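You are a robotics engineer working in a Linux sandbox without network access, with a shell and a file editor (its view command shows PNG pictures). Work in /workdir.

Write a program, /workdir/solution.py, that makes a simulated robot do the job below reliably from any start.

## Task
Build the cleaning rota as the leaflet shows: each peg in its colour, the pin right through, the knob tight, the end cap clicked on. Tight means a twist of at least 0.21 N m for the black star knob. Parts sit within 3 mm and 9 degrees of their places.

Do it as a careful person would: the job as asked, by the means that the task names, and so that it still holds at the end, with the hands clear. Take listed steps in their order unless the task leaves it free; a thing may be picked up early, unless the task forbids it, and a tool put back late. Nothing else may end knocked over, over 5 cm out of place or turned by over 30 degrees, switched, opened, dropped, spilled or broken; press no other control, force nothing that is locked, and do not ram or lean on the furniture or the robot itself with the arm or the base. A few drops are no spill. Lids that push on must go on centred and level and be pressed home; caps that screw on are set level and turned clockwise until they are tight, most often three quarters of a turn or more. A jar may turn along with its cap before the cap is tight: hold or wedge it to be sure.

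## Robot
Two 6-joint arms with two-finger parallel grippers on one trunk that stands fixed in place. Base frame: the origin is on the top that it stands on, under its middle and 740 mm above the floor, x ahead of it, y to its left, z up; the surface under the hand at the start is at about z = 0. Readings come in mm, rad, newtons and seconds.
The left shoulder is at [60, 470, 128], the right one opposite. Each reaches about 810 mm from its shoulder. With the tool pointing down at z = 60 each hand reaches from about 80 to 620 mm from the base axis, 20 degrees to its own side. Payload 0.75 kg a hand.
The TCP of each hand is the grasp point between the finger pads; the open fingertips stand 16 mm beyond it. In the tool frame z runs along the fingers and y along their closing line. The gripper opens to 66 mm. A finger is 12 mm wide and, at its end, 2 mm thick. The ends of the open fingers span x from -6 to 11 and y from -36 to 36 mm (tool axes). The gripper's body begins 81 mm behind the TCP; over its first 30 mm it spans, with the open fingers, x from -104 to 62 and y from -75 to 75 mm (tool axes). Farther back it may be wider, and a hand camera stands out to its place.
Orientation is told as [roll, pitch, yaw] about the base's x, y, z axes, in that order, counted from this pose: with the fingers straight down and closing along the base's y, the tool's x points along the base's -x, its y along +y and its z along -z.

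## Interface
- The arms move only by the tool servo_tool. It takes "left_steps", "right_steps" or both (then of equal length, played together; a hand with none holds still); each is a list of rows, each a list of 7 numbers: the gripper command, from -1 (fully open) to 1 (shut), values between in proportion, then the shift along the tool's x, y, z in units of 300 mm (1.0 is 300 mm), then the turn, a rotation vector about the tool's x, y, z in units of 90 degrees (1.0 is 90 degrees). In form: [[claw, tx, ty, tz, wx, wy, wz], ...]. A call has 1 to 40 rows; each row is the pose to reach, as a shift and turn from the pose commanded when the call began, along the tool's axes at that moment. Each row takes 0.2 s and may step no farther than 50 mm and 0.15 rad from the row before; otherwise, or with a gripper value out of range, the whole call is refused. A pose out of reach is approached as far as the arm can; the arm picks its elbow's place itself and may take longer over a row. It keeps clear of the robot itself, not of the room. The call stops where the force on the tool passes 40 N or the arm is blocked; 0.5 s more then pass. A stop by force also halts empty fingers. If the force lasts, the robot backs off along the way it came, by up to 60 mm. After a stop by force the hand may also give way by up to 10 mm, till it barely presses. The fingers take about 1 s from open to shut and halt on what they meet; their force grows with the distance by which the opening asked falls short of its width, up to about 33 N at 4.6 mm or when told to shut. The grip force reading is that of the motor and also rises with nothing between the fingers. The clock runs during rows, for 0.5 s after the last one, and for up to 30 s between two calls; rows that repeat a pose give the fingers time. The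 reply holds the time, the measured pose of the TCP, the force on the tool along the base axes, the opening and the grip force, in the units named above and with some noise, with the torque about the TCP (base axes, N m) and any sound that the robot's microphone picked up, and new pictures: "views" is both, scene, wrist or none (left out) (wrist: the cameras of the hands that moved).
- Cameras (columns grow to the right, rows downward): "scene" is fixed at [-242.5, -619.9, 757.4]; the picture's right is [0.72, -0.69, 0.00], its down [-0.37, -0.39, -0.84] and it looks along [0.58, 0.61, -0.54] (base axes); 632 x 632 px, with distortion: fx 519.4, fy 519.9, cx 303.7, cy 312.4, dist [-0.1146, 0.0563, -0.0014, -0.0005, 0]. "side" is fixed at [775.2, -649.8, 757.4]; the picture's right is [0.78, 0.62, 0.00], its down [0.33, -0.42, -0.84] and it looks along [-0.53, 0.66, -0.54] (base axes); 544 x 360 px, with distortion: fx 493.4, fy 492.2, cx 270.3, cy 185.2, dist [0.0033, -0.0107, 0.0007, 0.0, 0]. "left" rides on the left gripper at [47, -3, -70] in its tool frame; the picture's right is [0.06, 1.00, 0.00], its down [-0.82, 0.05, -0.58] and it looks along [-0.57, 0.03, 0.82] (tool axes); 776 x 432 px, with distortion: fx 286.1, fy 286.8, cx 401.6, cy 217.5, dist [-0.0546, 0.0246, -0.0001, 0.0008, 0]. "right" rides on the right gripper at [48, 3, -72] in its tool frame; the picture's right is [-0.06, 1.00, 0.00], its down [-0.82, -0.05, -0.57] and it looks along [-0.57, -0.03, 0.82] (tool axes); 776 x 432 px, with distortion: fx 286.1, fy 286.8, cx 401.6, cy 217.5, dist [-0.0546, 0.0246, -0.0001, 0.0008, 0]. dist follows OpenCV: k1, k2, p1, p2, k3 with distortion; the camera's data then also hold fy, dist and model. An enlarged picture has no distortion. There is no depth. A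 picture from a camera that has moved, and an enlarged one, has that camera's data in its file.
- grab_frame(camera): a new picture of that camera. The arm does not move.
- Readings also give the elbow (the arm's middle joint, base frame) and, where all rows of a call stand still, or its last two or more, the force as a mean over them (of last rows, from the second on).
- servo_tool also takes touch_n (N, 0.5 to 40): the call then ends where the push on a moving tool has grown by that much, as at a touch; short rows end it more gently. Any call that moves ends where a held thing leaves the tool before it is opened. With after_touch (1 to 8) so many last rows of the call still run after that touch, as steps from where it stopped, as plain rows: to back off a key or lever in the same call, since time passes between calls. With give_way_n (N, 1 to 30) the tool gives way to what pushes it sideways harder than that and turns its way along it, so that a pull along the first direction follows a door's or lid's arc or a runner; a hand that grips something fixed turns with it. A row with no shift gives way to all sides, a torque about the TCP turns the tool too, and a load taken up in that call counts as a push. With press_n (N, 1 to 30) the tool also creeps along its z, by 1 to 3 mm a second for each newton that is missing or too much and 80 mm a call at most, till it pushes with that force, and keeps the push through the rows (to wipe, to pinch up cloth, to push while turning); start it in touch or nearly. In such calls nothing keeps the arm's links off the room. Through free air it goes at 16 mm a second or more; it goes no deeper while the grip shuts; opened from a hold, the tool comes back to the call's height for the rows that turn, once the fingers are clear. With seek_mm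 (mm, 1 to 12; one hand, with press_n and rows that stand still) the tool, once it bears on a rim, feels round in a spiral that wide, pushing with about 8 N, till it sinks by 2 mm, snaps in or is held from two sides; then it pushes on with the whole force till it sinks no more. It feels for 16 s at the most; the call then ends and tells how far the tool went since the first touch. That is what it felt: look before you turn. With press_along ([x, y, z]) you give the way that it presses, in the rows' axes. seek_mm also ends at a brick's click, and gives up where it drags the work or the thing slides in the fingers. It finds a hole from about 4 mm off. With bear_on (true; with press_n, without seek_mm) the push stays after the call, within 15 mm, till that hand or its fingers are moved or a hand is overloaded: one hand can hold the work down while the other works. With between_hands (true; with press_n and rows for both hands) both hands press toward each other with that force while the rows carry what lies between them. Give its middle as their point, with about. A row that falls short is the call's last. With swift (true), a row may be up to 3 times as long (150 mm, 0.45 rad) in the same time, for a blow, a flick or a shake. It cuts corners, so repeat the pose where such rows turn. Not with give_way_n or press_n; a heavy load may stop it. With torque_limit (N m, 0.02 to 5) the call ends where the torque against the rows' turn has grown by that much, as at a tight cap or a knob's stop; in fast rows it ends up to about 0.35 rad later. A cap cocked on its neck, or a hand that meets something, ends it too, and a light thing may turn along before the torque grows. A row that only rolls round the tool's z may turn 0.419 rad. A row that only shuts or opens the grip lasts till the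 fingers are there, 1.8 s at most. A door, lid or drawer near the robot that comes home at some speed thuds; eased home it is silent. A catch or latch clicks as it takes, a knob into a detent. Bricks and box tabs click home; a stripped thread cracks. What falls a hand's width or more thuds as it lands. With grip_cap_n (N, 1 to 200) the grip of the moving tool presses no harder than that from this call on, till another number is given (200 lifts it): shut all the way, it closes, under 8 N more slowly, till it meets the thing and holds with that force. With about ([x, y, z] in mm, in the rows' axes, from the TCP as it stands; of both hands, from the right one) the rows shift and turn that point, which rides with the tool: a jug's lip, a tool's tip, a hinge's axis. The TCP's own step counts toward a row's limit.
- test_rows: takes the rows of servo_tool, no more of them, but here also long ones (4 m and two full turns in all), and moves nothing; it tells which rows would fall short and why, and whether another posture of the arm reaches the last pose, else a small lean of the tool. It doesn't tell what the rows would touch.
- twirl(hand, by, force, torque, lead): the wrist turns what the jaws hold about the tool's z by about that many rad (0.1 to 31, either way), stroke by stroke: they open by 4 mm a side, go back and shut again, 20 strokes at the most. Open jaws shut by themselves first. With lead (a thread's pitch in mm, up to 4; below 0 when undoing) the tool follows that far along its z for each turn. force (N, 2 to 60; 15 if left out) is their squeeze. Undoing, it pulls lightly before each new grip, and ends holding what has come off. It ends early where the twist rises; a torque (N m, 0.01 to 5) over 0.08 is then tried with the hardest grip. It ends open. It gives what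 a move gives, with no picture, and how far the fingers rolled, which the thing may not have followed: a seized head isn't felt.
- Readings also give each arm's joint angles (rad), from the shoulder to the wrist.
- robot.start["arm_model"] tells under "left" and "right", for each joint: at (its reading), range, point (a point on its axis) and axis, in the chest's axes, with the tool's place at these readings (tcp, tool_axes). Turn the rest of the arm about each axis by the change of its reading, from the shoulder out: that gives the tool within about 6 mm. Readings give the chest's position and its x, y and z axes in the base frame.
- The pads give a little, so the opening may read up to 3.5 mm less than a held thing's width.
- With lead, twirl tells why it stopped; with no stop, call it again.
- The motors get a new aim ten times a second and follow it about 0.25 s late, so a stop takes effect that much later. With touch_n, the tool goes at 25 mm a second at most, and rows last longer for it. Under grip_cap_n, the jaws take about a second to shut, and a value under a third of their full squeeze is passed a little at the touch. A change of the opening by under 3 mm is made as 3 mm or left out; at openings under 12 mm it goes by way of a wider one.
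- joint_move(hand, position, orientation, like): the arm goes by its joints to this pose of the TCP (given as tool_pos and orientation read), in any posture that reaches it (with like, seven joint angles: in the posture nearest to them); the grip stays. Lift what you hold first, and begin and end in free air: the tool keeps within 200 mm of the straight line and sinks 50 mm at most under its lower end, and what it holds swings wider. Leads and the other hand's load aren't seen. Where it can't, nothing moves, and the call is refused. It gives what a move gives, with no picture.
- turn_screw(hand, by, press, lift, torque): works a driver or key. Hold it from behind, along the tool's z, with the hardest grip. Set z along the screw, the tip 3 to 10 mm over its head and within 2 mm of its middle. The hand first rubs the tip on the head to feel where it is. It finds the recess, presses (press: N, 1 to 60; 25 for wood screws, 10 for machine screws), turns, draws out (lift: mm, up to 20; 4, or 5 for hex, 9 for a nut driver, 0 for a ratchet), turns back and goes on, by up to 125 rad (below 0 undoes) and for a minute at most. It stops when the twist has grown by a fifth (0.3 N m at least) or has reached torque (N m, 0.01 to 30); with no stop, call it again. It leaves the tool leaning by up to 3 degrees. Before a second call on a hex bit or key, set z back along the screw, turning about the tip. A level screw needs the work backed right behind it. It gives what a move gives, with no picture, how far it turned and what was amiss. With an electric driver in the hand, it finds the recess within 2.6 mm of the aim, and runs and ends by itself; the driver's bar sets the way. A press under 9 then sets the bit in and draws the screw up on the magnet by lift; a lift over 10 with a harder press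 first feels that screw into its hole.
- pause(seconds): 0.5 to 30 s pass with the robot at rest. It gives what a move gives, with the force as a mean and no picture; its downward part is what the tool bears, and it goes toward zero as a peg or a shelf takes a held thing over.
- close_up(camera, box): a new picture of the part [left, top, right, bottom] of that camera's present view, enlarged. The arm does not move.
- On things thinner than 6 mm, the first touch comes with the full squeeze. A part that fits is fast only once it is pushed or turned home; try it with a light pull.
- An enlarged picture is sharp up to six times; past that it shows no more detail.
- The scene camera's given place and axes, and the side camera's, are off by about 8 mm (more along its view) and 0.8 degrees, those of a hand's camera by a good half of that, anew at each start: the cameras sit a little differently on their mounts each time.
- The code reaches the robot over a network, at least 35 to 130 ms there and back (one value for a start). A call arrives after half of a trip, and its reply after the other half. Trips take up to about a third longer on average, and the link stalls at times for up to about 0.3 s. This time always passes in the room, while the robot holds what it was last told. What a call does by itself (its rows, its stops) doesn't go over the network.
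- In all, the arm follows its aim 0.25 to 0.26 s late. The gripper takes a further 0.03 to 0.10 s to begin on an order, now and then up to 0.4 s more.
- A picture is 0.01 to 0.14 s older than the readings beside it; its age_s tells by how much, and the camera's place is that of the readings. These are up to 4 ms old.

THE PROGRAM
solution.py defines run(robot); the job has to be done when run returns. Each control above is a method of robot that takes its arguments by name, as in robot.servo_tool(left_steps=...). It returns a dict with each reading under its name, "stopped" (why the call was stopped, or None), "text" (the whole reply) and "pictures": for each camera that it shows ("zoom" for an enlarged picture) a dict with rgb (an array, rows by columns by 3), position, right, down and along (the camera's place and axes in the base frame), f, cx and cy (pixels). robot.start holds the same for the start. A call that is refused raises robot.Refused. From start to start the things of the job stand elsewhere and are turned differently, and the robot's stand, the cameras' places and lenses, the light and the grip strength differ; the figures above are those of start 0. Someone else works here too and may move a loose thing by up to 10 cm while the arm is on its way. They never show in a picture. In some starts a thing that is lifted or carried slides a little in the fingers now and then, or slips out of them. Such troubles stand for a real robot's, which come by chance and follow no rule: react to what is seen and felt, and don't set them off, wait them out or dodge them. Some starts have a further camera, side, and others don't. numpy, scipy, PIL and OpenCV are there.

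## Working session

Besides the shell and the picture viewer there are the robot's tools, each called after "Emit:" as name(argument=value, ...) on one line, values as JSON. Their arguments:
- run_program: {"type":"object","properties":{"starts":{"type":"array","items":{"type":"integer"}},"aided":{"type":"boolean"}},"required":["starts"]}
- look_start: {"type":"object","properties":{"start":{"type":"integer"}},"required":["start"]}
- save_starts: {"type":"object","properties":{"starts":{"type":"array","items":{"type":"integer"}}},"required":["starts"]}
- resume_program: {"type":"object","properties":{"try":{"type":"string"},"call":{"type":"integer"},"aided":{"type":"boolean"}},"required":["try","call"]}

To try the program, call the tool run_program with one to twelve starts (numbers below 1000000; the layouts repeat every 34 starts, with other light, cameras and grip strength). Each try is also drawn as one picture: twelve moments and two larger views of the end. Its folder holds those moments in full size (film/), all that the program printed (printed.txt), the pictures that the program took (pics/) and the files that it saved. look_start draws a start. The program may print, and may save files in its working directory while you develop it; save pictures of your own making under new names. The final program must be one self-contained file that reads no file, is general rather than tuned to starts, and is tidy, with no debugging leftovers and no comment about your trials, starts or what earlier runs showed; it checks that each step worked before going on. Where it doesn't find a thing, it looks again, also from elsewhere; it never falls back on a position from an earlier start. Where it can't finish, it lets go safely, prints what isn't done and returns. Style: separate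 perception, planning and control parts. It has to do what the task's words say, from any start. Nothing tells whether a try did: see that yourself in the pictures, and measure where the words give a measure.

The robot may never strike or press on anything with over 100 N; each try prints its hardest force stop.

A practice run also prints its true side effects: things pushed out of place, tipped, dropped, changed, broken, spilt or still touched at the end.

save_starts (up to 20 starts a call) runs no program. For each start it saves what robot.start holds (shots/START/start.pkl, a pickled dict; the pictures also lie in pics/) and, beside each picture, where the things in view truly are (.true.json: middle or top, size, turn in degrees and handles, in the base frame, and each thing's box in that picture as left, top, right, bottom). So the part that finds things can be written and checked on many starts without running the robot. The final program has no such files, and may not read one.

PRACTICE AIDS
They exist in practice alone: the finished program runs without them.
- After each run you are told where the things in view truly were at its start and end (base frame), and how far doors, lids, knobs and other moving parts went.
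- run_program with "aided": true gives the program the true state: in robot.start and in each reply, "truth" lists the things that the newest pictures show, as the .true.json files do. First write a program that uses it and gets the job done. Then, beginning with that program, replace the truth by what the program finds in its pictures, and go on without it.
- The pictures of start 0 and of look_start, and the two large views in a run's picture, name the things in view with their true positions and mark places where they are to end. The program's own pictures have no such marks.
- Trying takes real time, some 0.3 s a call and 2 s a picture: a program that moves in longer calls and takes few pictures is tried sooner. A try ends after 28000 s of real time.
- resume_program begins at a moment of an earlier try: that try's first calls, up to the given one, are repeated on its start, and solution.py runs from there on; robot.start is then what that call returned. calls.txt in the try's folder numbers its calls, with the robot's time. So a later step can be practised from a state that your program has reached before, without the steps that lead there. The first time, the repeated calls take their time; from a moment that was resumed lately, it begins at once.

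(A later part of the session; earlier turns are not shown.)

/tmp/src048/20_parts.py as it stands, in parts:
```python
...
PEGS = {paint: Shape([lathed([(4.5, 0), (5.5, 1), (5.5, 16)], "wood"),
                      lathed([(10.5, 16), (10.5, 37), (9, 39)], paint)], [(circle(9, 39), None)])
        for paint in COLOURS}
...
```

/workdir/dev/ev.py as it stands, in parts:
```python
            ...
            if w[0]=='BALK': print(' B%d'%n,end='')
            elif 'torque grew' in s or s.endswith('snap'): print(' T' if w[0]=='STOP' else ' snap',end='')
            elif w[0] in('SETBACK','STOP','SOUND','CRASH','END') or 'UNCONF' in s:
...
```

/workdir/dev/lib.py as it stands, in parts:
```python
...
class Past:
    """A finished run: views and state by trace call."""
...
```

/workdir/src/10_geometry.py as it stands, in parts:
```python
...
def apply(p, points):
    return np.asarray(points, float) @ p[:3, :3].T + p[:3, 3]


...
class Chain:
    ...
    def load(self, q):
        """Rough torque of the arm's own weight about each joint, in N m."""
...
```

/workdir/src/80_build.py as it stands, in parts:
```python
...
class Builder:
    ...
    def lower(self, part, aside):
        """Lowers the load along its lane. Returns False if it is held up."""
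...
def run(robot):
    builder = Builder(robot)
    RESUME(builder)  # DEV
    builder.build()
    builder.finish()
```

Emit:
run_program(starts=[173,184,185,193,195,198,200], aided=true)

```text
start 173: the program ran to its end; ended at 1389 s after 906 calls; force stops 0; side effects: none; picture: runs/048_start173/film.png
truly, at the start (base frame, mm): rota board middle [372.0, 348.0, 55.0], turned -78.0 degrees; flat spacer middle [255.0, -9.0, 4.0], turned 168.0 degrees; rota disc middle [227.0, 599.0, 14.0], turned 78.0 degrees; red room peg middle [321.0, 72.0, 26.0], turned -90.0 degrees; orange room peg middle [369.0, 118.0, 26.0], turned -90.0 degrees; yellow room peg middle [321.0, 164.0, 26.0], turned -90.0 degrees; green room peg middle [325.0, -44.0, 20.0], turned -138.0 degrees; blue room peg middle [369.0, 72.0, 26.0], turned -90.0 degrees; purple room peg middle [321.0, 118.0, 26.0], turned -90.0 degrees; black room peg middle [369.0, 164.0, 26.0], turned -90.0 degrees; white room peg middle [474.0, -66.0, 20.0], turned 8.0 degrees; red pointer middle [370.0, 550.0, 4.0], turned 0.0 degrees; lock pin middle [607.0, 54.0, 7.0], turned -29.0 degrees; tall collar middle [222.0, 141.0, 10.0], turned 64.0 degrees; title plate middle [455.0, 132.0, 31.0], turned -94.0 degrees; black star knob middle [149.0, 54.0, 8.0], turned -165.0 degrees
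truly, at the end (base frame, mm): rota board middle [371.0, 348.0, 55.0], turned -78.0 degrees; flat spacer middle [361.0, 347.0, 22.0], turned -175.0 degrees; rota disc middle [361.0, 346.0, 40.0], turned -79.0 degrees; red room peg middle [417.0, 335.0, 41.0], turned -65.0 degrees; orange room peg middle [392.0, 299.0, 41.0], turned -84.0 degrees; yellow room peg middle [350.0, 290.0, 41.0], turned -103.0 degrees; green room peg middle [313.0, 314.0, 41.0], turned 114.0 degrees; blue room peg middle [304.0, 358.0, 41.0], turned -94.0 degrees; purple room peg middle [328.0, 394.0, 41.0], turned -61.0 degrees; black room peg middle [372.0, 403.0, 41.0], turned -56.0 degrees; white room peg middle [409.0, 378.0, 41.0], turned 25.0 degrees; red pointer middle [337.0, 342.0, 58.0], turned -79.0 degrees; lock pin middle [328.0, 340.0, 48.0], turned 75.0 degrees; tall collar middle [362.0, 346.0, 72.0], turned 139.0 degrees; title plate middle [481.0, 373.0, 41.0], turned -78.0 degrees; black star knob middle [361.0, 346.0, 89.0], turned -157.0 degrees
pin: stopped in row 4 (left hand): the held thing left the tool; the commanded pose is now the measured one
The rota is built.

start 184: the program ran to its end; ended at 1802 s after 1021 calls; force stops 0; side effects: none; picture: runs/048_start184/film.png
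truly, at the start (base frame, mm): rota board middle [322.0, 357.0, 55.0], turned -87.0 degrees; flat spacer middle [131.0, 219.0, 4.0], turned 72.0 degrees; rota disc middle [178.0, 618.0, 14.0], turned 16.0 degrees; red room peg middle [321.0, 72.0, 26.0], turned -90.0 degrees; orange room peg middle [369.0, 118.0, 26.0], turned -90.0 degrees; yellow room peg middle [260.0, 207.0, 20.0], turned 75.0 degrees; green room peg middle [311.0, -25.0, 10.0], turned 180.0 degrees; blue room peg middle [369.0, 72.0, 26.0], turned -90.0 degrees; purple room peg middle [321.0, 118.0, 26.0], turned -90.0 degrees; black room peg middle [369.0, 164.0, 26.0], turned -90.0 degrees; white room peg middle [369.0, 26.0, 26.0], turned -90.0 degrees; red pointer middle [445.0, 598.0, 4.0], turned -166.0 degrees; lock pin middle [448.0, -58.0, 7.0], turned -104.0 degrees; tall collar middle [117.0, 58.0, 10.0], turned -166.0 degrees; title plate middle [432.0, 142.0, 31.0], turned -93.0 degrees; black star knob middle [248.0, 127.0, 8.0], turned -172.0 degrees
truly, at the end (base frame, mm): rota board middle [322.0, 357.0, 55.0], turned -87.0 degrees; flat spacer middle [311.0, 357.0, 22.0], turned 125.0 degrees; rota disc middle [312.0, 358.0, 40.0], turned -86.0 degrees; red room peg middle [366.0, 339.0, 42.0], turned -147.0 degrees; orange room peg middle [337.0, 306.0, 42.0], turned -95.0 degrees; yellow room peg middle [293.0, 303.0, 42.0], turned 62.0 degrees; green room peg middle [260.0, 332.0, 42.0], turned 35.0 degrees; blue room peg middle [257.0, 376.0, 42.0], turned -83.0 degrees; purple room peg middle [286.0, 410.0, 42.0], turned -73.0 degrees; black room peg middle [330.0, 412.0, 42.0], turned -123.0 degrees; white room peg middle [433.0, 390.0, 38.0], turned 92.0 degrees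; red pointer middle [288.0, 355.0, 56.0], turned -86.0 degrees; lock pin middle [279.0, 355.0, 48.0], turned -82.0 degrees; tall collar middle [117.0, 58.0, 10.0], turned -166.0 degrees; title plate middle [432.0, 142.0, 31.0], turned -93.0 degrees; black star knob middle [248.0, 127.0, 8.0], turned -172.0 degrees
red peg: it is not in its place, or has jolted others out of theirs
white peg: it is not where it was
white peg: it is not where it was
white peg: it is not where it was
white peg: it is not where it was
white peg: the fingers cannot get at it
white peg: the fingers cannot get at it
Not done: white peg, collar, knob, cap, plate, a click from the cap

start 185: the program ran to its end; ended at 1433 s after 1006 calls; force stops 0; side effects: none; picture: runs/048_start185/film.png
truly, at the start (base frame, mm): rota board middle [277.0, 215.0, 55.0], turned 102.0 degrees; flat spacer middle [480.0, 136.0, 4.0], turned 32.0 degrees; rota disc middle [268.0, 495.0, 14.0], turned 92.0 degrees; red room peg middle [178.0, 26.0, 20.0], turned 168.0 degrees; orange room peg middle [369.0, -32.0, 26.0], turned -90.0 degrees; yellow room peg middle [260.0, -12.0, 20.0], turned -35.0 degrees; green room peg middle [219.0, -110.0, 20.0], turned 158.0 degrees; blue room peg middle [369.0, -78.0, 26.0], turned -90.0 degrees; purple room peg middle [321.0, -32.0, 26.0], turned -90.0 degrees; black room peg middle [369.0, 14.0, 26.0], turned -90.0 degrees; white room peg middle [531.0, -141.0, 20.0], turned 9.0 degrees; red pointer middle [483.0, 529.0, 4.0], turned -172.0 degrees; lock pin middle [332.0, -207.0, 7.0], turned -134.0 degrees; tall collar middle [549.0, -44.0, 10.0], turned -171.0 degrees; title plate middle [466.0, -21.0, 31.0], turned -84.0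 degrees; black star knob middle [80.0, -28.0, 8.0], turned -173.0 degrees
truly, at the end (base frame, mm): rota board middle [278.0, 214.0, 55.0], turned 102.0 degrees; flat spacer middle [288.0, 216.0, 22.0], turned 36.0 degrees; rota disc middle [288.0, 217.0, 40.0], turned 102.0 degrees; red room peg middle [231.0, 227.0, 41.0], turned -152.0 degrees; orange room peg middle [255.0, 264.0, 41.0], turned -114.0 degrees; yellow room peg middle [298.0, 274.0, 41.0], turned -30.0 degrees; green room peg middle [335.0, 250.0, 41.0], turned 122.0 degrees; blue room peg middle [344.0, 207.0, 41.0], turned 82.0 degrees; purple room peg middle [321.0, 170.0, 41.0], turned -121.0 degrees; black room peg middle [278.0, 160.0, 41.0], turned -141.0 degrees; white room peg middle [240.0, 184.0, 41.0], turned -144.0 degrees; red pointer middle [312.0, 222.0, 58.0], turned 101.0 degrees; lock pin middle [320.0, 224.0, 48.0], turned -88.0 degrees; tall collar middle [287.0, 217.0, 72.0], turned 85.0 degrees; title plate middle [167.0, 192.0, 41.0], turned 102.0 degrees; black star knob middle [288.0, 216.0, 89.0], turned 174.0 degrees
white peg: it is not in its place, or has jolted others out of theirs
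The rota is built.

start 193: the program ran to its end; ended at 2252 s after 1228 calls; force stops 0; side effects: rt peg orange on the floor; picture: runs/048_start193/film.png
truly, at the start (base frame, mm): rota board middle [301.0, 359.0, 55.0], turned -90.0 degrees; flat spacer middle [144.0, -15.0, 4.0], turned -21.0 degrees; rota disc middle [223.0, 643.0, 14.0], turned 110.0 degrees; red room peg middle [220.0, 172.0, 20.0], turned -53.0 degrees; orange room peg middle [377.0, 128.0, 26.0], turned -93.0 degrees; yellow room peg middle [271.0, 107.0, 20.0], turned 63.0 degrees; green room peg middle [227.0, 50.0, 20.0], turned 17.0 degrees; blue room peg middle [374.0, 82.0, 26.0], turned -93.0 degrees; purple room peg middle [329.0, 131.0, 26.0], turned -93.0 degrees; black room peg middle [379.0, 174.0, 26.0], turned -93.0 degrees; white room peg middle [371.0, 36.0, 26.0], turned -93.0 degrees; red pointer middle [401.0, 605.0, 4.0], turned 50.0 degrees; lock pin middle [545.0, -33.0, 7.0], turned -23.0 degrees; tall collar middle [576.0, 193.0, 10.0], turned 108.0 degrees; title plate middle [440.0, 120.0, 31.0], turned -89.0 degrees; black star knob middle [130.0, 185.0, 8.0], turned 99.0 degrees
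truly, at the end (base frame, mm): rota board middle [302.0, 359.0, 55.0], turned -90.0 degrees; flat spacer middle [293.0, 358.0, 22.0], turned 32.0 degrees; rota disc middle [292.0, 360.0, 40.0], turned -86.0 degrees; red room peg middle [347.0, 342.0, 41.0], turned -29.0 degrees; orange room peg middle [-1491.0, -1144.0, -729.0], turned -125.0 degrees; yellow room peg middle [279.0, 327.0, 48.0], turned 171.0 degrees; green room peg middle [240.0, 334.0, 41.0], turned 106.0 degrees; blue room peg middle [237.0, 377.0, 41.0], turned -95.0 degrees; purple room peg middle [266.0, 412.0, 41.0], turned -100.0 degrees; black room peg middle [311.0, 414.0, 41.0], turned 174.0 degrees; white room peg middle [344.0, 386.0, 41.0], turned -76.0 degrees; red pointer middle [268.0, 358.0, 58.0], turned -88.0 degrees; lock pin middle [259.0, 357.0, 49.0], turned 13.0 degrees; tall collar middle [293.0, 359.0, 72.0], turned -96.0 degrees; title plate middle [440.0, 120.0, 31.0], turned -89.0 degrees; black star knob middle [292.0, 359.0, 89.0], turned 146.0 degrees
yellow peg: it is not where it was
knob: it is not in its place, or has jolted others out of theirs
orange peg: it is not where it was
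orange peg: it is not where it was
yellow peg: no grip on it suits its place
orange peg: it is not where it was
orange peg: it is not where it was
Not done: orange peg, yellow peg, knob, cap, plate, a click from the cap

start 195: the program ran to its end; ended at 1569 s after 1041 calls; force stops 0; side effects: none; picture: runs/048_start195/film.png
truly, at the start (base frame, mm): rota board middle [346.0, 383.0, 55.0], turned -84.0 degrees; flat spacer middle [133.0, 41.0, 4.0], turned 136.0 degrees; rota disc middle [148.0, 661.0, 14.0], turned 28.0 degrees; red room peg middle [321.0, 72.0, 26.0], turned -90.0 degrees; orange room peg middle [369.0, 118.0, 26.0], turned -90.0 degrees; yellow room peg middle [269.0, 181.0, 11.0], turned 89.0 degrees; green room peg middle [321.0, -72.0, 20.0], turned -30.0 degrees; blue room peg middle [369.0, 72.0, 26.0], turned -90.0 degrees; purple room peg middle [321.0, 118.0, 26.0], turned -90.0 degrees; black room peg middle [398.0, 226.0, 20.0], turned 54.0 degrees; white room peg middle [369.0, 26.0, 26.0], turned -90.0 degrees; red pointer middle [422.0, 583.0, 4.0], turned -161.0 degrees; lock pin middle [547.0, 79.0, 7.0], turned 118.0 degrees; tall collar middle [506.0, 133.0, 10.0], turned -100.0 degrees; title plate middle [457.0, 156.0, 31.0], turned -86.0 degrees; black star knob middle [232.0, 38.0, 8.0], turned -116.0 degrees
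truly, at the end (base frame, mm): rota board middle [344.0, 384.0, 55.0], turned -84.0 degrees; flat spacer middle [334.0, 382.0, 22.0], turned -179.0 degrees; rota disc middle [335.0, 382.0, 40.0], turned -83.0 degrees; red room peg middle [391.0, 366.0, 41.0], turned -75.0 degrees; orange room peg middle [363.0, 332.0, 41.0], turned 17.0 degrees; yellow room peg middle [320.0, 327.0, 41.0], turned 44.0 degrees; green room peg middle [285.0, 354.0, 41.0], turned 108.0 degrees; blue room peg middle [279.0, 399.0, 41.0], turned -70.0 degrees; purple room peg middle [307.0, 433.0, 41.0], turned -73.0 degrees; black room peg middle [351.0, 438.0, 41.0], turned 125.0 degrees; white room peg middle [386.0, 410.0, 41.0], turned -22.0 degrees; red pointer middle [310.0, 380.0, 58.0], turned -84.0 degrees; lock pin middle [302.0, 379.0, 48.0], turned -35.0 degrees; tall collar middle [335.0, 382.0, 72.0], turned 87.0 degrees; title plate middle [456.0, 396.0, 41.0], turned -84.0 degrees; black star knob middle [334.0, 383.0, 89.0], turned -113.0 degrees
knob: it is not in its place, or has jolted others out of theirs
The rota is built.

start 198: the program ran to its end; ended at 1636 s after 1110 calls; force stops 0; side effects: none; picture: runs/048_start198/film.png
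truly, at the start (base frame, mm): rota board middle [311.0, 152.0, 55.0], turned -89.0 degrees; flat spacer middle [492.0, 215.0, 4.0], turned -74.0 degrees; rota disc middle [318.0, 396.0, 14.0], turned 120.0 degrees; red room peg middle [222.0, -157.0, 11.0], turned -99.0 degrees; orange room peg middle [383.0, -91.0, 26.0], turned -90.0 degrees; yellow room peg middle [303.0, 5.0, 20.0], turned -4.0 degrees; green room peg middle [216.0, -123.0, 20.0], turned 68.0 degrees; blue room peg middle [382.0, -137.0, 26.0], turned -90.0 degrees; purple room peg middle [335.0, -91.0, 26.0], turned -90.0 degrees; black room peg middle [383.0, -45.0, 26.0], turned -90.0 degrees; white room peg middle [433.0, -267.0, 20.0], turned 72.0 degrees; red pointer middle [486.0, 516.0, 4.0], turned 22.0 degrees; lock pin middle [582.0, -205.0, 7.0], turned -74.0 degrees; tall collar middle [233.0, -5.0, 10.0], turned 24.0 degrees; title plate middle [497.0, -68.0, 31.0], turned -90.0 degrees; black star knob middle [150.0, -122.0, 8.0], turned -145.0 degrees
truly, at the end (base frame, mm): rota board middle [311.0, 153.0, 55.0], turned -89.0 degrees; flat spacer middle [301.0, 153.0, 22.0], turned -82.0 degrees; rota disc middle [301.0, 153.0, 40.0], turned -90.0 degrees; red room peg middle [354.0, 131.0, 41.0], turned 60.0 degrees; orange room peg middle [323.0, 100.0, 41.0], turned -68.0 degrees; yellow room peg middle [279.0, 100.0, 41.0], turned -27.0 degrees; green room peg middle [248.0, 131.0, 41.0], turned -172.0 degrees; blue room peg middle [248.0, 175.0, 41.0], turned -22.0 degrees; purple room peg middle [278.0, 206.0, 41.0], turned -138.0 degrees; black room peg middle [323.0, 206.0, 41.0], turned -123.0 degrees; white room peg middle [355.0, 175.0, 41.0], turned 78.0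 degrees; red pointer middle [276.0, 152.0, 58.0], turned -90.0 degrees; lock pin middle [268.0, 152.0, 48.0], turned 143.0 degrees; tall collar middle [301.0, 152.0, 72.0], turned 103.0 degrees; title plate middle [424.0, 154.0, 41.0], turned -90.0 degrees; black star knob middle [301.0, 153.0, 89.0], turned 131.0 degrees
plate: it does not go in
The rota is built.

start 200: the program ran to its end; ended at 2370 s after 1622 calls; force stops 0; side effects: none; picture: runs/048_start200/film.png
truly, at the start (base frame, mm): rota board middle [297.0, 175.0, 55.0], turned 168.0 degrees; flat spacer middle [161.0, -224.0, 4.0], turned -11.0 degrees; rota disc middle [287.0, 448.0, 14.0], turned -99.0 degrees; red room peg middle [332.0, -143.0, 26.0], turned -90.0 degrees; orange room peg middle [380.0, -96.0, 26.0], turned -90.0 degrees; yellow room peg middle [331.0, -51.0, 26.0], turned -90.0 degrees; green room peg middle [364.0, -256.0, 20.0], turned 151.0 degrees; blue room peg middle [380.0, -142.0, 26.0], turned -90.0 degrees; purple room peg middle [332.0, -97.0, 26.0], turned -90.0 degrees; black room peg middle [379.0, -50.0, 26.0], turned -90.0 degrees; white room peg middle [497.0, -276.0, 20.0], turned 155.0 degrees; red pointer middle [434.0, 528.0, 4.0], turned -122.0 degrees; lock pin middle [538.0, -197.0, 7.0], turned 149.0 degrees; tall collar middle [261.0, -113.0, 10.0], turned -169.0 degrees; title plate middle [481.0, -52.0, 31.0], turned -71.0 degrees; black star knob middle [167.0, -11.0, 8.0], turned -20.0 degrees
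truly, at the end (base frame, mm): rota board middle [296.0, 179.0, 55.0], turned 168.0 degrees; flat spacer middle [298.0, 188.0, 22.0], turned 9.0 degrees; rota disc middle [297.0, 189.0, 40.0], turned 168.0 degrees; red room peg middle [265.0, 142.0, 41.0], turned -90.0 degrees; orange room peg middle [241.0, 178.0, 41.0], turned 165.0 degrees; yellow room peg middle [250.0, 222.0, 41.0], turned 70.0 degrees; green room peg middle [287.0, 246.0, 41.0], turned -141.0 degrees; blue room peg middle [330.0, 237.0, 41.0], turned 35.0 degrees; purple room peg middle [354.0, 200.0, 41.0], turned -125.0 degrees; black room peg middle [345.0, 156.0, 41.0], turned -151.0 degrees; white room peg middle [308.0, 132.0, 41.0], turned -172.0 degrees; red pointer middle [302.0, 213.0, 58.0], turned 168.0 degrees; lock pin middle [304.0, 221.0, 48.0], turned -90.0 degrees; tall collar middle [297.0, 188.0, 72.0], turned -51.0 degrees; title plate middle [272.0, 68.0, 41.0], turned 168.0 degrees; black star knob middle [298.0, 188.0, 89.0], turned -28.0 degrees
orange peg: it is not where it was
plate: it does not go in
plate: it does not go in
The rota is built.
```

```bash
cd /workdir/dev; python3 ev.py 048_start184 048_start185 048_start193 048_start195 | cut -c1-260
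```

```text
== 048_start184
50 spacer L0 di po | 156 pin L53 wh | 227 green R87> | 248 green L53> gr re
   345 [l z59 w29] disc(1) 0 0 0 4 0; green(1) -103 -26 -29 -175 84; white(1) 69 8 -3 103 89
   346 [l z104 w29] green(1) -6 41 -3 179 5
356 SETBACK red peg it is not in its place, or has jolted others out of theirs 
417 white L-0
420 SETBACK white peg it is not where it was 
479 white L15
482 SETBACK white peg it is not where it was 
541 blue L0
   572 [l z64 w19] disc(1) 1 1 0 -2 0
580 black L0 ye or pu | 757 green L-87> | 775 green L53> gr | 833 white L105>
836 SETBACK white peg it is not where it was 
897 white L-70>
900 SETBACK white peg it is not where it was 
960 SETBACK white peg the fingers cannot get at it 
1019 SETBACK white peg the fingers cannot get at it 
1021 END cpu 182 mem 648
== 048_start185
50 spacer L0 di po | 165 pin L45 wh wh
266 SETBACK white peg it is not in its place, or has jolted others out of their
327 white L0 B350 gr re bl bl
   539 [l z92 w20] disc(1) 1 0 0 -2 0
568 yellow L0 or pu | 752 collar L37 | 788 knob L15 T T T | 908 cap L0 snap | 950 plate L28 B974
1006 END cpu 95 mem 446
== 048_start193
50 spacer L0 di po | 159 pin R-70> | 180 pin L53 wh gr re bl bl ye
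419 SETBACK yellow peg it is not where it was 
479 yellow L105> | 498 yellow L53> ye or pu | 640 collar L28 | 673 knob L0
   778 [l z100 w27] disc(1) 1 0 0 5 0; orange(1) -1100 -2008 -307 158 94; yellow(1) 8 22 6 56 90; black(1) -91 165 -31 9 87
778 SOUND thud, thud, thud, thud T
   779 [l z100 w27] orange(1) -622 270 -456 -172 9
779 SOUND thud, thud, thud, thud
   780 [l z100 w45] orange(1) -94 276 -8 -40 -13
   781 [l z107 w45] orange(1) 9 12 0 0 0 T T
811 SETBACK knob it is not in its place, or has jolted others out of theirs 
871 orange L0
873 SETBACK orange peg it is not where it was 
932 orange L37>
934 SETBACK orange peg it is not where it was 
996 yellow L53> | 1000 yellow L105> | 1003 yellow L53> | 1006 yellow L120> | 1009 yellow L53> | 1012 yellow L120> | 1015 yellow L53> | 1018 yellow L120>
1021 SETBACK yellow peg no grip on it suits its place 
1082 black L87> | 1104 black L53> bl | 1162 orange L-45>
1165 SETBACK orange peg it is not where it was 
1225 orange L-0
1227 SETBACK orange peg it is not where it was 
1228 END cpu 184 mem 485
== 048_start195
50 spacer L0 di po | 155 pin L-120> | 175 pin L53 wh gr re bl bl | 403 yellow L53> ye or pu co | 580 knob L0
   685 [l z100 w27] orange(1) 97 -72 -24 -110 116; yellow(1) -46 -84 -27 47 53 T
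   686 [l z100 w27] orange(1) 57 -73 -8 -33 -26; yellow(1) -5 -6 -4 6 37 T T
719 SETBACK knob it is not in its place, or has jolted others out of theirs 
781 orange L87> | 801 orange L53> or | 858 yellow L53> ye T T T | 958 cap L0 snap | 1004 plate L0
1041 END cpu 112 mem 606
```

```bash
cd /workdir/dev; cat > t150.py <<'E'
import sys,pickle,re,glob,numpy as np
def short(n):
    w=n.split();return w[0] if 'room' in n else w[-1]
C='red orange yellow green blue purple black white'.split()
def R(a): a=np.radians(a);return np.array([[np.cos(a),np.sin(a)],[-np.sin(a),np.cos(a)]])
def desc(S):
    B=S['board'];o=[]
    for k in ('spacer','disc','pointer','pin','collar','knob'):
        if k not in S: continue
        t=S[k];p=R(B['yaw'])@(np.array(t['centre'][:2])-B['centre'][:2])+[0,10]
        if np.hypot(*p)>50: continue
        o.append('%s %.0f,%.0f,%.0f y%.0f t%.0f'%(k[:3],*p,t['centre'][2],(t['yaw']-B['yaw']+180)%360-180,t['tilt']))
    return ' | '.join(o)
if __name__=='__main__':
  for f in sorted(sum((glob.glob('/workdir/runs/%s/log.pkl'%p) for p in sys.argv[1:]),[])):
    L=pickle.load(open(f,'rb'));run=f.split('/')[-2];S={};at={};T={}
    for l in open(f.replace('log.pkl','trace.txt')):
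        m=re.match(r'(\d+) ([A-Z]+) (PEG )?(left|right)',l)
        if m: T[int(m[1])]=m[2].lower()
    cur='';lastk=-9
    for n,(name,kw,r,tag) in enumerate(L):
        N={short(t['name']):t for t in r.get('truth',[])};out=[]
        for k in C:
            if k in N and k in S and k!=cur and 'disc' in S and abs(S[k]['centre'][2]-41.5)<2 and abs(np.hypot(*np.subtract(S[k]['centre'],S['disc']['centre'])[:2])-58)<3 and np.abs(np.subtract(N[k]['centre'],S[k]['centre'])).max()>6: out.append(k)
        if out and n>lastk+3:
            h='right' if 'right_steps' in kw or kw.get('hand')=='right' else 'left';lastk=n
            print(run,n,cur,name[:5],kw.get('torque_limit',''),'z%.0f w%.0f'%(r[h+'_tool_pos'][2],r[h+'_width']),out,'\n    <',desc(S),'\n    >',desc({**S,**N}))
        S.update(N);cur=T.get(n,cur)
E
python3 t150.py '03[5-9]*' '04[01678]*' | cut -c1-200
```

```text
038_start11 461 purple joint  z68 w20 ['blue', 'white'] 
    < spa 0,0,22 y-138 t1 | dis 0,1,41 y-1 t4 | poi -1,-24,57 y-1 t10 | pin -1,-32,48 y33 t1 
    > spa -1,-1,22 y-136 t1 | dis -1,-0,41 y4 t3 | poi 1,-25,58 y5 t8 | pin 2,-34,48 y36 t4
038_start16 626 orange servo  z98 w19 ['red', 'yellow', 'green', 'white'] 
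    < spa -1,1,22 y125 t1 | dis -1,1,41 y2 t3 | poi 1,-24,57 y1 t10 | pin 0,-32,48 y170 t1 
    > spa 0,-1,22 y124 t0 | dis 0,-0,40 y4 t0 | poi 3,-24,56 y7 t10 | pin 3,-32,48 y151 t5
038_start19 765 purple joint  z68 w20 ['orange', 'yellow', 'green', 'blue'] 
    < spa -0,-1,22 y-94 t0 | dis -1,0,40 y0 t1 | poi -0,-25,56 y0 t10 | pin 0,-33,48 y146 t0 
    > spa -0,-0,22 y-94 t0 | dis -1,0,40 y2 t0 | poi 1,-24,57 y3 t9 | pin 1,-33,48 y148 t2
038_start19 1021 orange servo  z93 w38 ['yellow'] 
    < spa -0,-0,22 y-94 t1 | dis -1,0,40 y0 t1 | poi -0,-24,57 y1 t11 | pin 0,-33,48 y148 t0 
    > spa -0,-1,22 y-94 t0 | dis -1,0,40 y0 t0 | poi -0,-25,56 y0 t11 | pin -1,-33,48 y148 t1
040_start31 878 knob servo 0.12 z100 w27 ['red', 'purple', 'black', 'white'] 
    < spa -0,0,22 y12 t0 | dis -0,1,40 y0 t0 | poi 0,-24,58 y0 t2 | pin 0,-33,48 y138 t1 | col 1,-0,73 y-67 t2 | kno 1,-0,90 y-62 t0 
    > spa -0,0,22 y13 t0 | dis -0,1,40 y1 t0 | poi 0,-24,58 y0 t0 | pin 0,-33,48 y138 t0 | col 1,1,72 y-67 t0 | kno 1,-0,89 y9 t0
041_start60 807 knob servo 0.12 z100 w27 ['orange', 'blue', 'black'] 
    < spa 1,0,22 y172 t0 | dis 1,1,40 y1 t0 | poi 1,-24,58 y0 t2 | pin 1,-33,48 y-95 t1 | col 1,0,72 y42 t2 | kno 0,-0,90 y-18 t0 
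    > spa 1,0,22 y172 t0 | dis 0,-0,40 y-1 t0 | poi 0,-25,58 y-2 t0 | pin 0,-33,48 y-97 t0 | col 0,-0,72 y40 t0 | kno 0,-0,89 y81 t0
046_start133 684 orange servo  z60 w30 ['yellow', 'green', 'black', 'white'] 
    < spa -0,-1,22 y8 t1 | dis -0,0,40 y1 t2 | poi 0,-24,57 y1 t10 | pin 0,-33,48 y169 t0 
    > spa -0,0,22 y9 t0 | dis 1,-0,40 y-2 t0 | poi -3,-24,56 y-7 t11 | pin -3,-33,48 y178 t7
046_start133 993 black servo  z58 w38 ['red', 'white'] 
    < spa -0,0,22 y9 t0 | dis -0,0,40 y-1 t0 | poi -2,-24,56 y-6 t11 | pin -2,-33,48 y178 t6 
    > spa -1,0,22 y10 t0 | dis -1,-1,40 y4 t0 | poi 0,-25,57 y1 t8 | pin 0,-33,48 y169 t1
046_start95 771 knob servo  z101 w27 ['red', 'yellow', 'green', 'purple'] 
    < spa 0,1,22 y-30 t0 | dis -1,0,40 y-1 t0 | poi -2,-24,57 y-1 t5 | pin -1,-32,48 y-15 t0 | col -0,-0,74 y-103 t5 | kno -0,-0,97 y-87 t0 
    > spa -0,-0,22 y-31 t0 | dis -1,0,40 y2 t0 | poi 2,-24,57 y6 t6 | pin 2,-33,48 y-10 t7 | col -0,-0,74 y-84 t5 | kno -0,-0,97 y-86 t0
048_start184 345 red servo  z59 w29 ['green', 'white'] 
    < spa -1,0,22 y-149 t1 | dis -1,-1,40 y0 t1 | poi 0,-25,57 y0 t9 | pin -0,-33,48 y0 t0 
    > spa -1,-1,22 y-148 t0 | dis -1,-1,40 y4 t0 | poi 1,-24,57 y5 t9 | pin 2,-33,48 y5 t3
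048_start193 778 knob servo 0.12 z100 w27 ['orange', 'yellow', 'black'] 
    < spa 1,1,22 y121 t0 | dis -0,1,40 y0 t0 | poi 1,-24,58 y0 t2 | pin 1,-33,48 y101 t2 | col 1,1,72 y-7 t2 | kno -0,0,90 y157 t0 
    > spa 1,1,22 y122 t0 | dis -1,0,40 y5 t0 | poi 1,-24,58 y2 t0 | pin 2,-33,49 y102 t1 | col -0,1,72 y-6 t0 | kno -0,0,89 y-116 t0
048_start195 685 knob servo 0.12 z100 w27 ['orange', 'yellow'] 
    < spa 1,-0,22 y-95 t0 | dis 1,1,40 y1 t0 | poi 0,-24,58 y0 t2 | pin 1,-32,48 y42 t1 | col 1,-0,73 y172 t2 | kno -0,-0,90 y-63 t0 
    > spa 1,-0,22 y-95 t0 | dis 1,1,40 y1 t0 | poi 0,-24,58 y0 t0 | pin 1,-32,48 y49 t0 | col 1,1,72 y171 t0 | kno -0,-0,89 y-16 t0
```

```bash
cd /workdir/dev; cat > t151.py <<'E'
from t150 import *
for f in sorted(sum((glob.glob('/workdir/runs/%s/log.pkl'%p) for p in sys.argv[1:]),[])):
    L=pickle.load(open(f,'rb'));run=f.split('/')[-2];S={};T={};first=None
    for l in open(f.replace('log.pkl','trace.txt')):
        m=re.match(r'(\d+) ([A-Z]+) (PEG )?(left|right)',l)
        if m: T[int(m[1])]=m[2].lower()
        if first is None and 'torque grew' in l: first=int(l.split()[0])
    o=[];pre=''
    for n,(name,kw,r,tag) in enumerate(L):
        if n==first: pre=desc({k:v for k,v in S.items() if k in('board','disc','pointer','pin','collar')})
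        S.update({short(t['name']):t for t in r.get('truth',[])})
        if n in T and T[n] not in('spacer','disc','pointer','cap','plate') and 'pointer' in S: o.append('%s%d'%({'pin':'P','collar':'C','knob':'K'}.get(T[n],''),S['pointer']['tilt']))
    print(run[:3],run[9:].rjust(3),' '.join(o[:1]+o[2:3]+o[5:6]+[x for x in o if x[0] in 'CK'][:2]).ljust(18),pre)
E
python3 t151.py '039*' '04[01678]*' | cut -c1-200
```

```text
039  21 P10 11 11 C11 K5   dis 0,0,40 y0 t0 | poi 1,-25,58 y0 t2 | pin -0,-33,48 y11 t1 | col 1,0,72 y135 t2
039  23 P11 7 9 C10 K5     dis -0,-1,40 y0 t0 | poi 1,-25,58 y0 t2 | pin -0,-33,48 y-10 t2 | col 1,0,73 y-7 t2
039  24 P11 11 10 C11 K5   dis -0,1,40 y0 t0 | poi 0,-24,58 y0 t2 | pin 0,-33,48 y-9 t1 | col -0,-0,73 y-56 t2
039  25 P10 10 10 C10 K5   dis -0,-0,40 y0 t0 | poi 0,-25,58 y0 t2 | pin 0,-33,48 y12 t2 | col 1,-0,73 y171 t2
039  26 P7 10 10 C10 C10   dis -0,1,40 y0 t0 | poi 0,-25,58 y1 t2 | pin 0,-33,48 y-149 t1 | col 0,-0,73 y42 t2
039  28 P7 10 10 C10 K5    dis 0,0,40 y1 t0 | poi 1,-25,58 y0 t2 | pin 1,-33,48 y-142 t2 | col 1,0,73 y-167 t2
039  30 P11 11 11 C11 K5   dis -0,1,40 y0 t0 | poi 0,-25,58 y0 t2 | pin -0,-33,48 y101 t1 | col 0,-0,72 y-21 t2
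040  10 P9 10 10 C11 K5    dis -1,0,40 y1 t0 | poi -0,-24,58 y0 t2 | pin -0,-33,48 y-143 t2 | col -1,1,72 y95 t2
040  11 P11 P11 10 C10 K5  dis 0,0,40 y1 t0 | poi 0,-24,58 y0 t2 | pin 1,-33,48 y54 t2 | col 0,0,73 y-1 t2
040  12 P11 11 10 C10 K5   dis 0,1,40 y0 t0 | poi -0,-24,58 y0 t2 | pin -0,-32,48 y-101 t1 | col 0,1,72 y34 t2
040  18 P11 P11 10 C10 C10 dis 0,-0,40 y1 t0 | poi 1,-25,58 y1 t2 | pin 1,-33,48 y-165 t1 | col 0,-0,73 y167 t2
040  31 P9 8 9 C10 K5      dis -0,1,40 y0 t0 | poi 0,-24,58 y0 t2 | pin 0,-33,48 y138 t1 | col 1,-0,73 y-67 t2
040  32 P11 10 10 C11 K6   dis -0,-1,40 y0 t0 | poi 0,-25,58 y0 t2 | pin 0,-33,48 y-79 t2 | col 1,-0,73 y-87 t2
040  33 P10 11 11 C11 C11  dis -0,1,40 y0 t0 | poi -0,-25,58 y0 t2 | pin -1,-33,48 y-101 t2 | col -0,1,73 y83 t2
041  36 P11 10 10 C10 K5   dis 0,1,40 y0 t0 | poi 0,-25,58 y0 t2 | pin -0,-33,48 y-156 t1 | col 1,1,72 y145 t2
041  45 P11 11 11 C11 K6   dis 0,0,40 y1 t0 | poi 0,-25,58 y-1 t2 | pin 1,-33,48 y35 t1 | col 1,0,72 y14 t2
041  47 P11 9 10 C10 C10   dis 0,-1,40 y0 t0 | poi 1,-25,58 y0 t2 | pin -0,-34,48 y-33 t2 | col 0,0,73 y-105 t2
041  50 P7 8 9 C10 K7      dis -1,-1,40 y-1 t0 | poi -1,-25,58 y-5 t2 | pin -2,-34,48 y-169 t2 | col 0,-0,72 y87 t2
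041  53 P11 8 8 C10 K6     dis -0,-0,40 y0 t0 | poi -0,-25,58 y-1 t2 | pin 0,-33,48 y-154 t1 | col -0,-0,73 y66 t2
041  60 P11 10 10 C10 C10  dis 1,1,40 y1 t0 | poi 1,-24,58 y0 t2 | pin 1,-33,48 y-95 t1 | col 1,0,72 y42 t2
041  65 P11 10 11 C10 K5   dis -0,0,40 y0 t0 | poi 0,-25,58 y-1 t2 | pin 0,-33,48 y125 t1 | col 1,-0,73 y-70 t2
046 104 P11 10 10 C11 K6   dis -1,1,40 y0 t0 | poi 0,-25,58 y0 t2 | pin -0,-33,48 y-156 t1 | col -1,1,73 y158 t2
046 113 P7 P7 6 C9 K6      dis 0,-1,40 y-1 t0 | poi 0,-25,58 y-2 t2 | pin -0,-34,48 y73 t1 | col 0,0,73 y-3 t2
046 133 P11 11 11 C11 K6   dis 0,0,40 y2 t0 | poi 2,-24,58 y4 t2 | pin 2,-33,48 y169 t2 | col 1,0,73 y-66 t2
046  72 P10 10 10 C10 C10  dis 1,-0,40 y1 t0 | poi 1,-24,58 y0 t2 | pin 0,-33,48 y-118 t2 | col 1,-0,73 y154 t2
046  75 P6 10 10 C10 C10   dis 1,-0,40 y-1 t0 | poi 0,-25,58 y0 t2 | pin 0,-33,48 y101 t1 | col 1,-0,72 y-82 t2
046  86 P11 11 11 C11 C11  dis 0,1,40 y1 t0 | poi 0,-25,58 y0 t2 | pin -0,-33,48 y-166 t1 | col 0,-0,73 y-160 t2
046  95 P8 9 9 C9 C9       dis 0,-0,40 y1 t0 | poi 2,-24,58 y6 t2 | pin 1,-33,48 y-15 t4 | col 0,-0,73 y-84 t2
047 137 P6 9 9 C9 K6       dis 0,-0,40 y-1 t0 | poi 0,-25,58 y-1 t2 | pin -1,-33,48 y-1 t2 | col 0,-0,73 y38 t2
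047 141 P11 9 9 C10 C10    dis -1,0,40 y0 t0 | poi -0,-24,58 y0 t2 | pin -0,-33,48 y-95 t2 | col -0,1,73 y46 t2
047 144 P11 9 10 C10 K5    dis 0,-0,40 y-1 t0 | poi 0,-24,58 y0 t2 | pin 1,-33,48 y-107 t2 | col 0,-0,72 y-164 t2
047 153 P11 11 11 C11 C11  dis -1,1,40 y0 t0 | poi -0,-24,58 y0 t2 | pin -0,-33,48 y-124 t1 | col 0,1,73 y27 t2
047 156 P11 10 10 C10 K5   dis -0,1,40 y1 t0 | poi 0,-24,58 y0 t2 | pin 0,-33,48 y14 t1 | col 1,1,73 y50 t2
047 158 P11 11 11 C11 K6   dis -0,-0,40 y1 t0 | poi -0,-25,58 y0 t2 | pin 0,-33,48 y-101 t2 | col -0,-0,73 y-71 t2
047 165 P11 P11 7 C10 K7   dis -1,-0,40 y0 t0 | poi -0,-24,58 y-3 t2 | pin -1,-33,48 y148 t2 | col 1,-0,73 y-68 t2
048 173 P7 P7 9 C10 K6     dis -0,-0,40 y-1 t0 | poi -0,-25,58 y-1 t2 | pin -1,-33,48 y153 t2 | col 0,1,72 y-142 t2
048 184 P8 7 8             
048 185 P11 11 9 C10 K6    dis 1,-0,40 y0 t0 | poi 1,-25,58 y0 t2 | pin 1,-33,48 y170 t2 | col 1,1,72 y-17 t2
048 193 P11 10 10 C10 K5   dis -0,1,40 y0 t0 | poi 1,-24,58 y0 t2 | pin 1,-33,48 y101 t2 | col 1,1,72 y-7 t2
048 195 P11 10 10 C10 K5   dis 1,1,40 y1 t0 | poi 0,-24,58 y0 t2 | pin 1,-32,48 y42 t1 | col 1,-0,73 y172 t2
048 198 P11 11 11 C11 K6   dis -0,0,40 y-1 t0 | poi 0,-25,58 y0 t2 | pin 0,-33,48 y-128 t1 | col 1,-0,73 y-168 t2
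048 200 P5 10 10 C10 K7    dis 0,-1,40 y0 t0 | poi 0,-26,58 y0 t2 | pin 0,-34,48 y102 t2 | col 1,0,73 y141 t2
```

```bash
cd /workdir/dev; grep -n "found\|WHITE\|reverse\|track white\|SETBACK" ../runs/048_start184/trace.txt | awk -F: '{print $2}' | awk '$1>350' | grep -v "hole" | cut -c1-200 | grep -v "^5[4-9]\|^6\|^7" ; python3 - <<'E'
from lib import *
P=Past('048_start184')
for n in (417,479,541,833,897,960,1019):
    S=P.S[n];p=S['parts']['white peg']['place']
    print(n,None if p is None else (apply(p,PEGS['white'].middle).round(),p[:3,2].round(2)))
print([t for t in P.L[1000][2].get('truth',[]) if 'white' in t['name']],[ [t for t in P.L[n][2].get('truth',[]) if 'white' in t['name']] for n in (355,)])
E
cat t82.py | cut -c1-250; sed -n 60,80p lib.py | cut -c1-250
```

```text
356 SETBACK red peg it is not in its place, or has jolted others out of theirs 
417 found ora 0.86 yel 0.83 gre 0.80 blu 1.06 pur 1.05 bla 0.79 whi 0.35 col 0.67 kno 0.77 cap 0.91 pla 0.86
417 WHITE PEG left -0.0 0.5  t682 cpu67
420   track white peg  #151 s0.27 v0.68 [0.2 -1.7 0 0 0 -1.8]
420   reverse #152 s0.27 v0.68 #153 s0.15 v0.36 False
420 SETBACK white peg it is not where it was 
479 found ora 0.84 yel 0.83 gre 0.78 blu 1.08 pur 1.06 bla 0.80 whi 0.25 col 0.64 kno 0.74 cap 0.88 pla 0.88
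479 WHITE PEG left 15.0 1.3  t833 cpu86
482   track white peg  #162 s0.22 v0.58 [-0.8 0.3 0 0 0 0]
482   reverse #163 s0.26 v0.61 #164 s0.16 v0.66 False
482 SETBACK white peg it is not where it was 
833 WHITE PEG left 105.0 4.1 relay t1334 cpu128
836   track white peg  #351 s0.31 v0.86 [3.4 -2.5 0 0 0 2.8]
836   reverse #352 s0.31 v0.87 #353 s0.23 v0.82 False
836 SETBACK white peg it is not where it was 
897 found whi 0.25 col 0.66 kno 0.74 cap 0.91 pla 0.87
897 WHITE PEG left -70.0 4.4 relay t1479 cpu140
900   track white peg  #367 s0.32 v0.83 [2.2 -1.3 0 0 0 -0.1]
900   reverse #368 s0.32 v0.83 #369 s0.31 v0.92 False
900 SETBACK white peg it is not where it was 
960 found whi 0.21 col 0.64 kno 0.73 cap 0.89 pla 0.88
960 SETBACK white peg the fingers cannot get at it 
1019 found whi 0.21 col 0.64 kno 0.75 cap 0.91 pla 0.88
1019 SETBACK white peg the fingers cannot get at it 
417 (array([427., 389.,  34.]), array([ 0.25, -0.44,  0.87]))
479 (array([393., 330.,  37.]), array([0., 0., 1.]))
541 (array([370., 382.,  47.]), array([-0.93,  0.35,  0.  ]))
833 (array([370., 382.,  47.]), array([-0.93,  0.35,  0.  ]))
897 (array([358., 386.,  48.]), array([ 0.87, -0.49,  0.  ]))
960 (array([ 692., -355.,   19.]), array([0., 0., 1.]))
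1019 (array([ 698., -374.,   20.]), array([0., 0., 1.]))
[{'name': 'white room peg', 'centre': [433.0, 390.0, 38.0], 'size': [21.0, 21.0, 39.0], 'yaw': 92.0, 'tilt': 90, 'foot_top_z': [24.0, 53.0]}] [[{'name': 'white room peg', 'centre': [433.0, 390.0, 38.0], 'size': [21.0, 21.0, 39.0], 'yaw': 92.0, 'tilt': 90, 'foot_top_z': [24.0, 53.0]}]]
from lib import *
# replays the survey that ends at a trace call; compares with the truth
for a in sys.argv[1:]:
    run,n=a.split(':');P=Past(run);n=int(n)
    sv=[(int(t[0]),int(t[2])) for t in P.T if t[1]=='SURVEY' and int(t[0])<=n][-1]
    V=[P.view(k) for k in [k for k in P.pics if k<=sv[0]][-sv[1]:]];I=[P.view(k) for k in P.pics if sv[0]<k<=n]
    sc=P.scene(sv[0]);t0=time.time();s0=P.scene([int(t[0]) for t in P.T if t[1]=='SPACER'][0]);sc.foreign=ndimage.binary_dilation(Votes.footprint([t.shape.corners for t in s0.clutter]),iterations=2)
    if I: sc.track(sc.board,I);print('astray',[p.name for p in sc.review(I)])
    votes=Votes(V);votes.views=V+I;sc.take_stock(votes);T={}
    for k in range(n+1):
        for t in P.L[k][2].get('truth',[]): T[t['name']]=t
    for p in sc.parts:
        if p.done or not p.handled: continue
        t=[t for k,t in T.items() if all(w in k for w in p.name.split())]
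        print(' ',p.name,'built'*bool(p.built),None if p.place is None else '%.2f %s t%d'%(p.score,p.middle.round(),np.degrees(angle_of(p.place[2,2]))),'| true',t and (t[0]['centre'],t[0]['tilt']))
        if p.name[:3] in os.environ.get('SHOW',''): print('      ',' '.join('%.2f(%d,%d,%d t%d<%d)'%(f.score,*apply(f.place,p.shape.middle),np.degrees(angle_of(f.place[2,2])),np.degrees(angle_of(f.guess[2,2]))) for q,f in sc.fits if q is p))
    print('%.0f s'%(time.time()-t0))
    for run,ks in (L if k0 is None else L[int(k0)::2]):
        P=Past(run);sv=[(int(t[0]),int(t[2])) for t in P.T if t[1]=='SURVEY']
        for k,(n,m) in enumerate(sv):
            if ks!='a' and str(k) not in ks: continue
            T={t['name']:t for j in range(n+1) for t in P.L[j][2].get('truth',[])}
            yield P,n,[P.view(j) for j in [j for j in P.pics if j<=n][-m:]],P.scene(min(j for j in P.S if j>=n and P.S[j]['parts']['board']['place'] is not None)),T
def tops(fits,k=2):
    o=[]
    for f in sorted(fits,key=lambda f:-f.score):
        if all(length((f.place-g.place)[:2,3])>25 for g in o): o.append(f)
    return o[:k]
```

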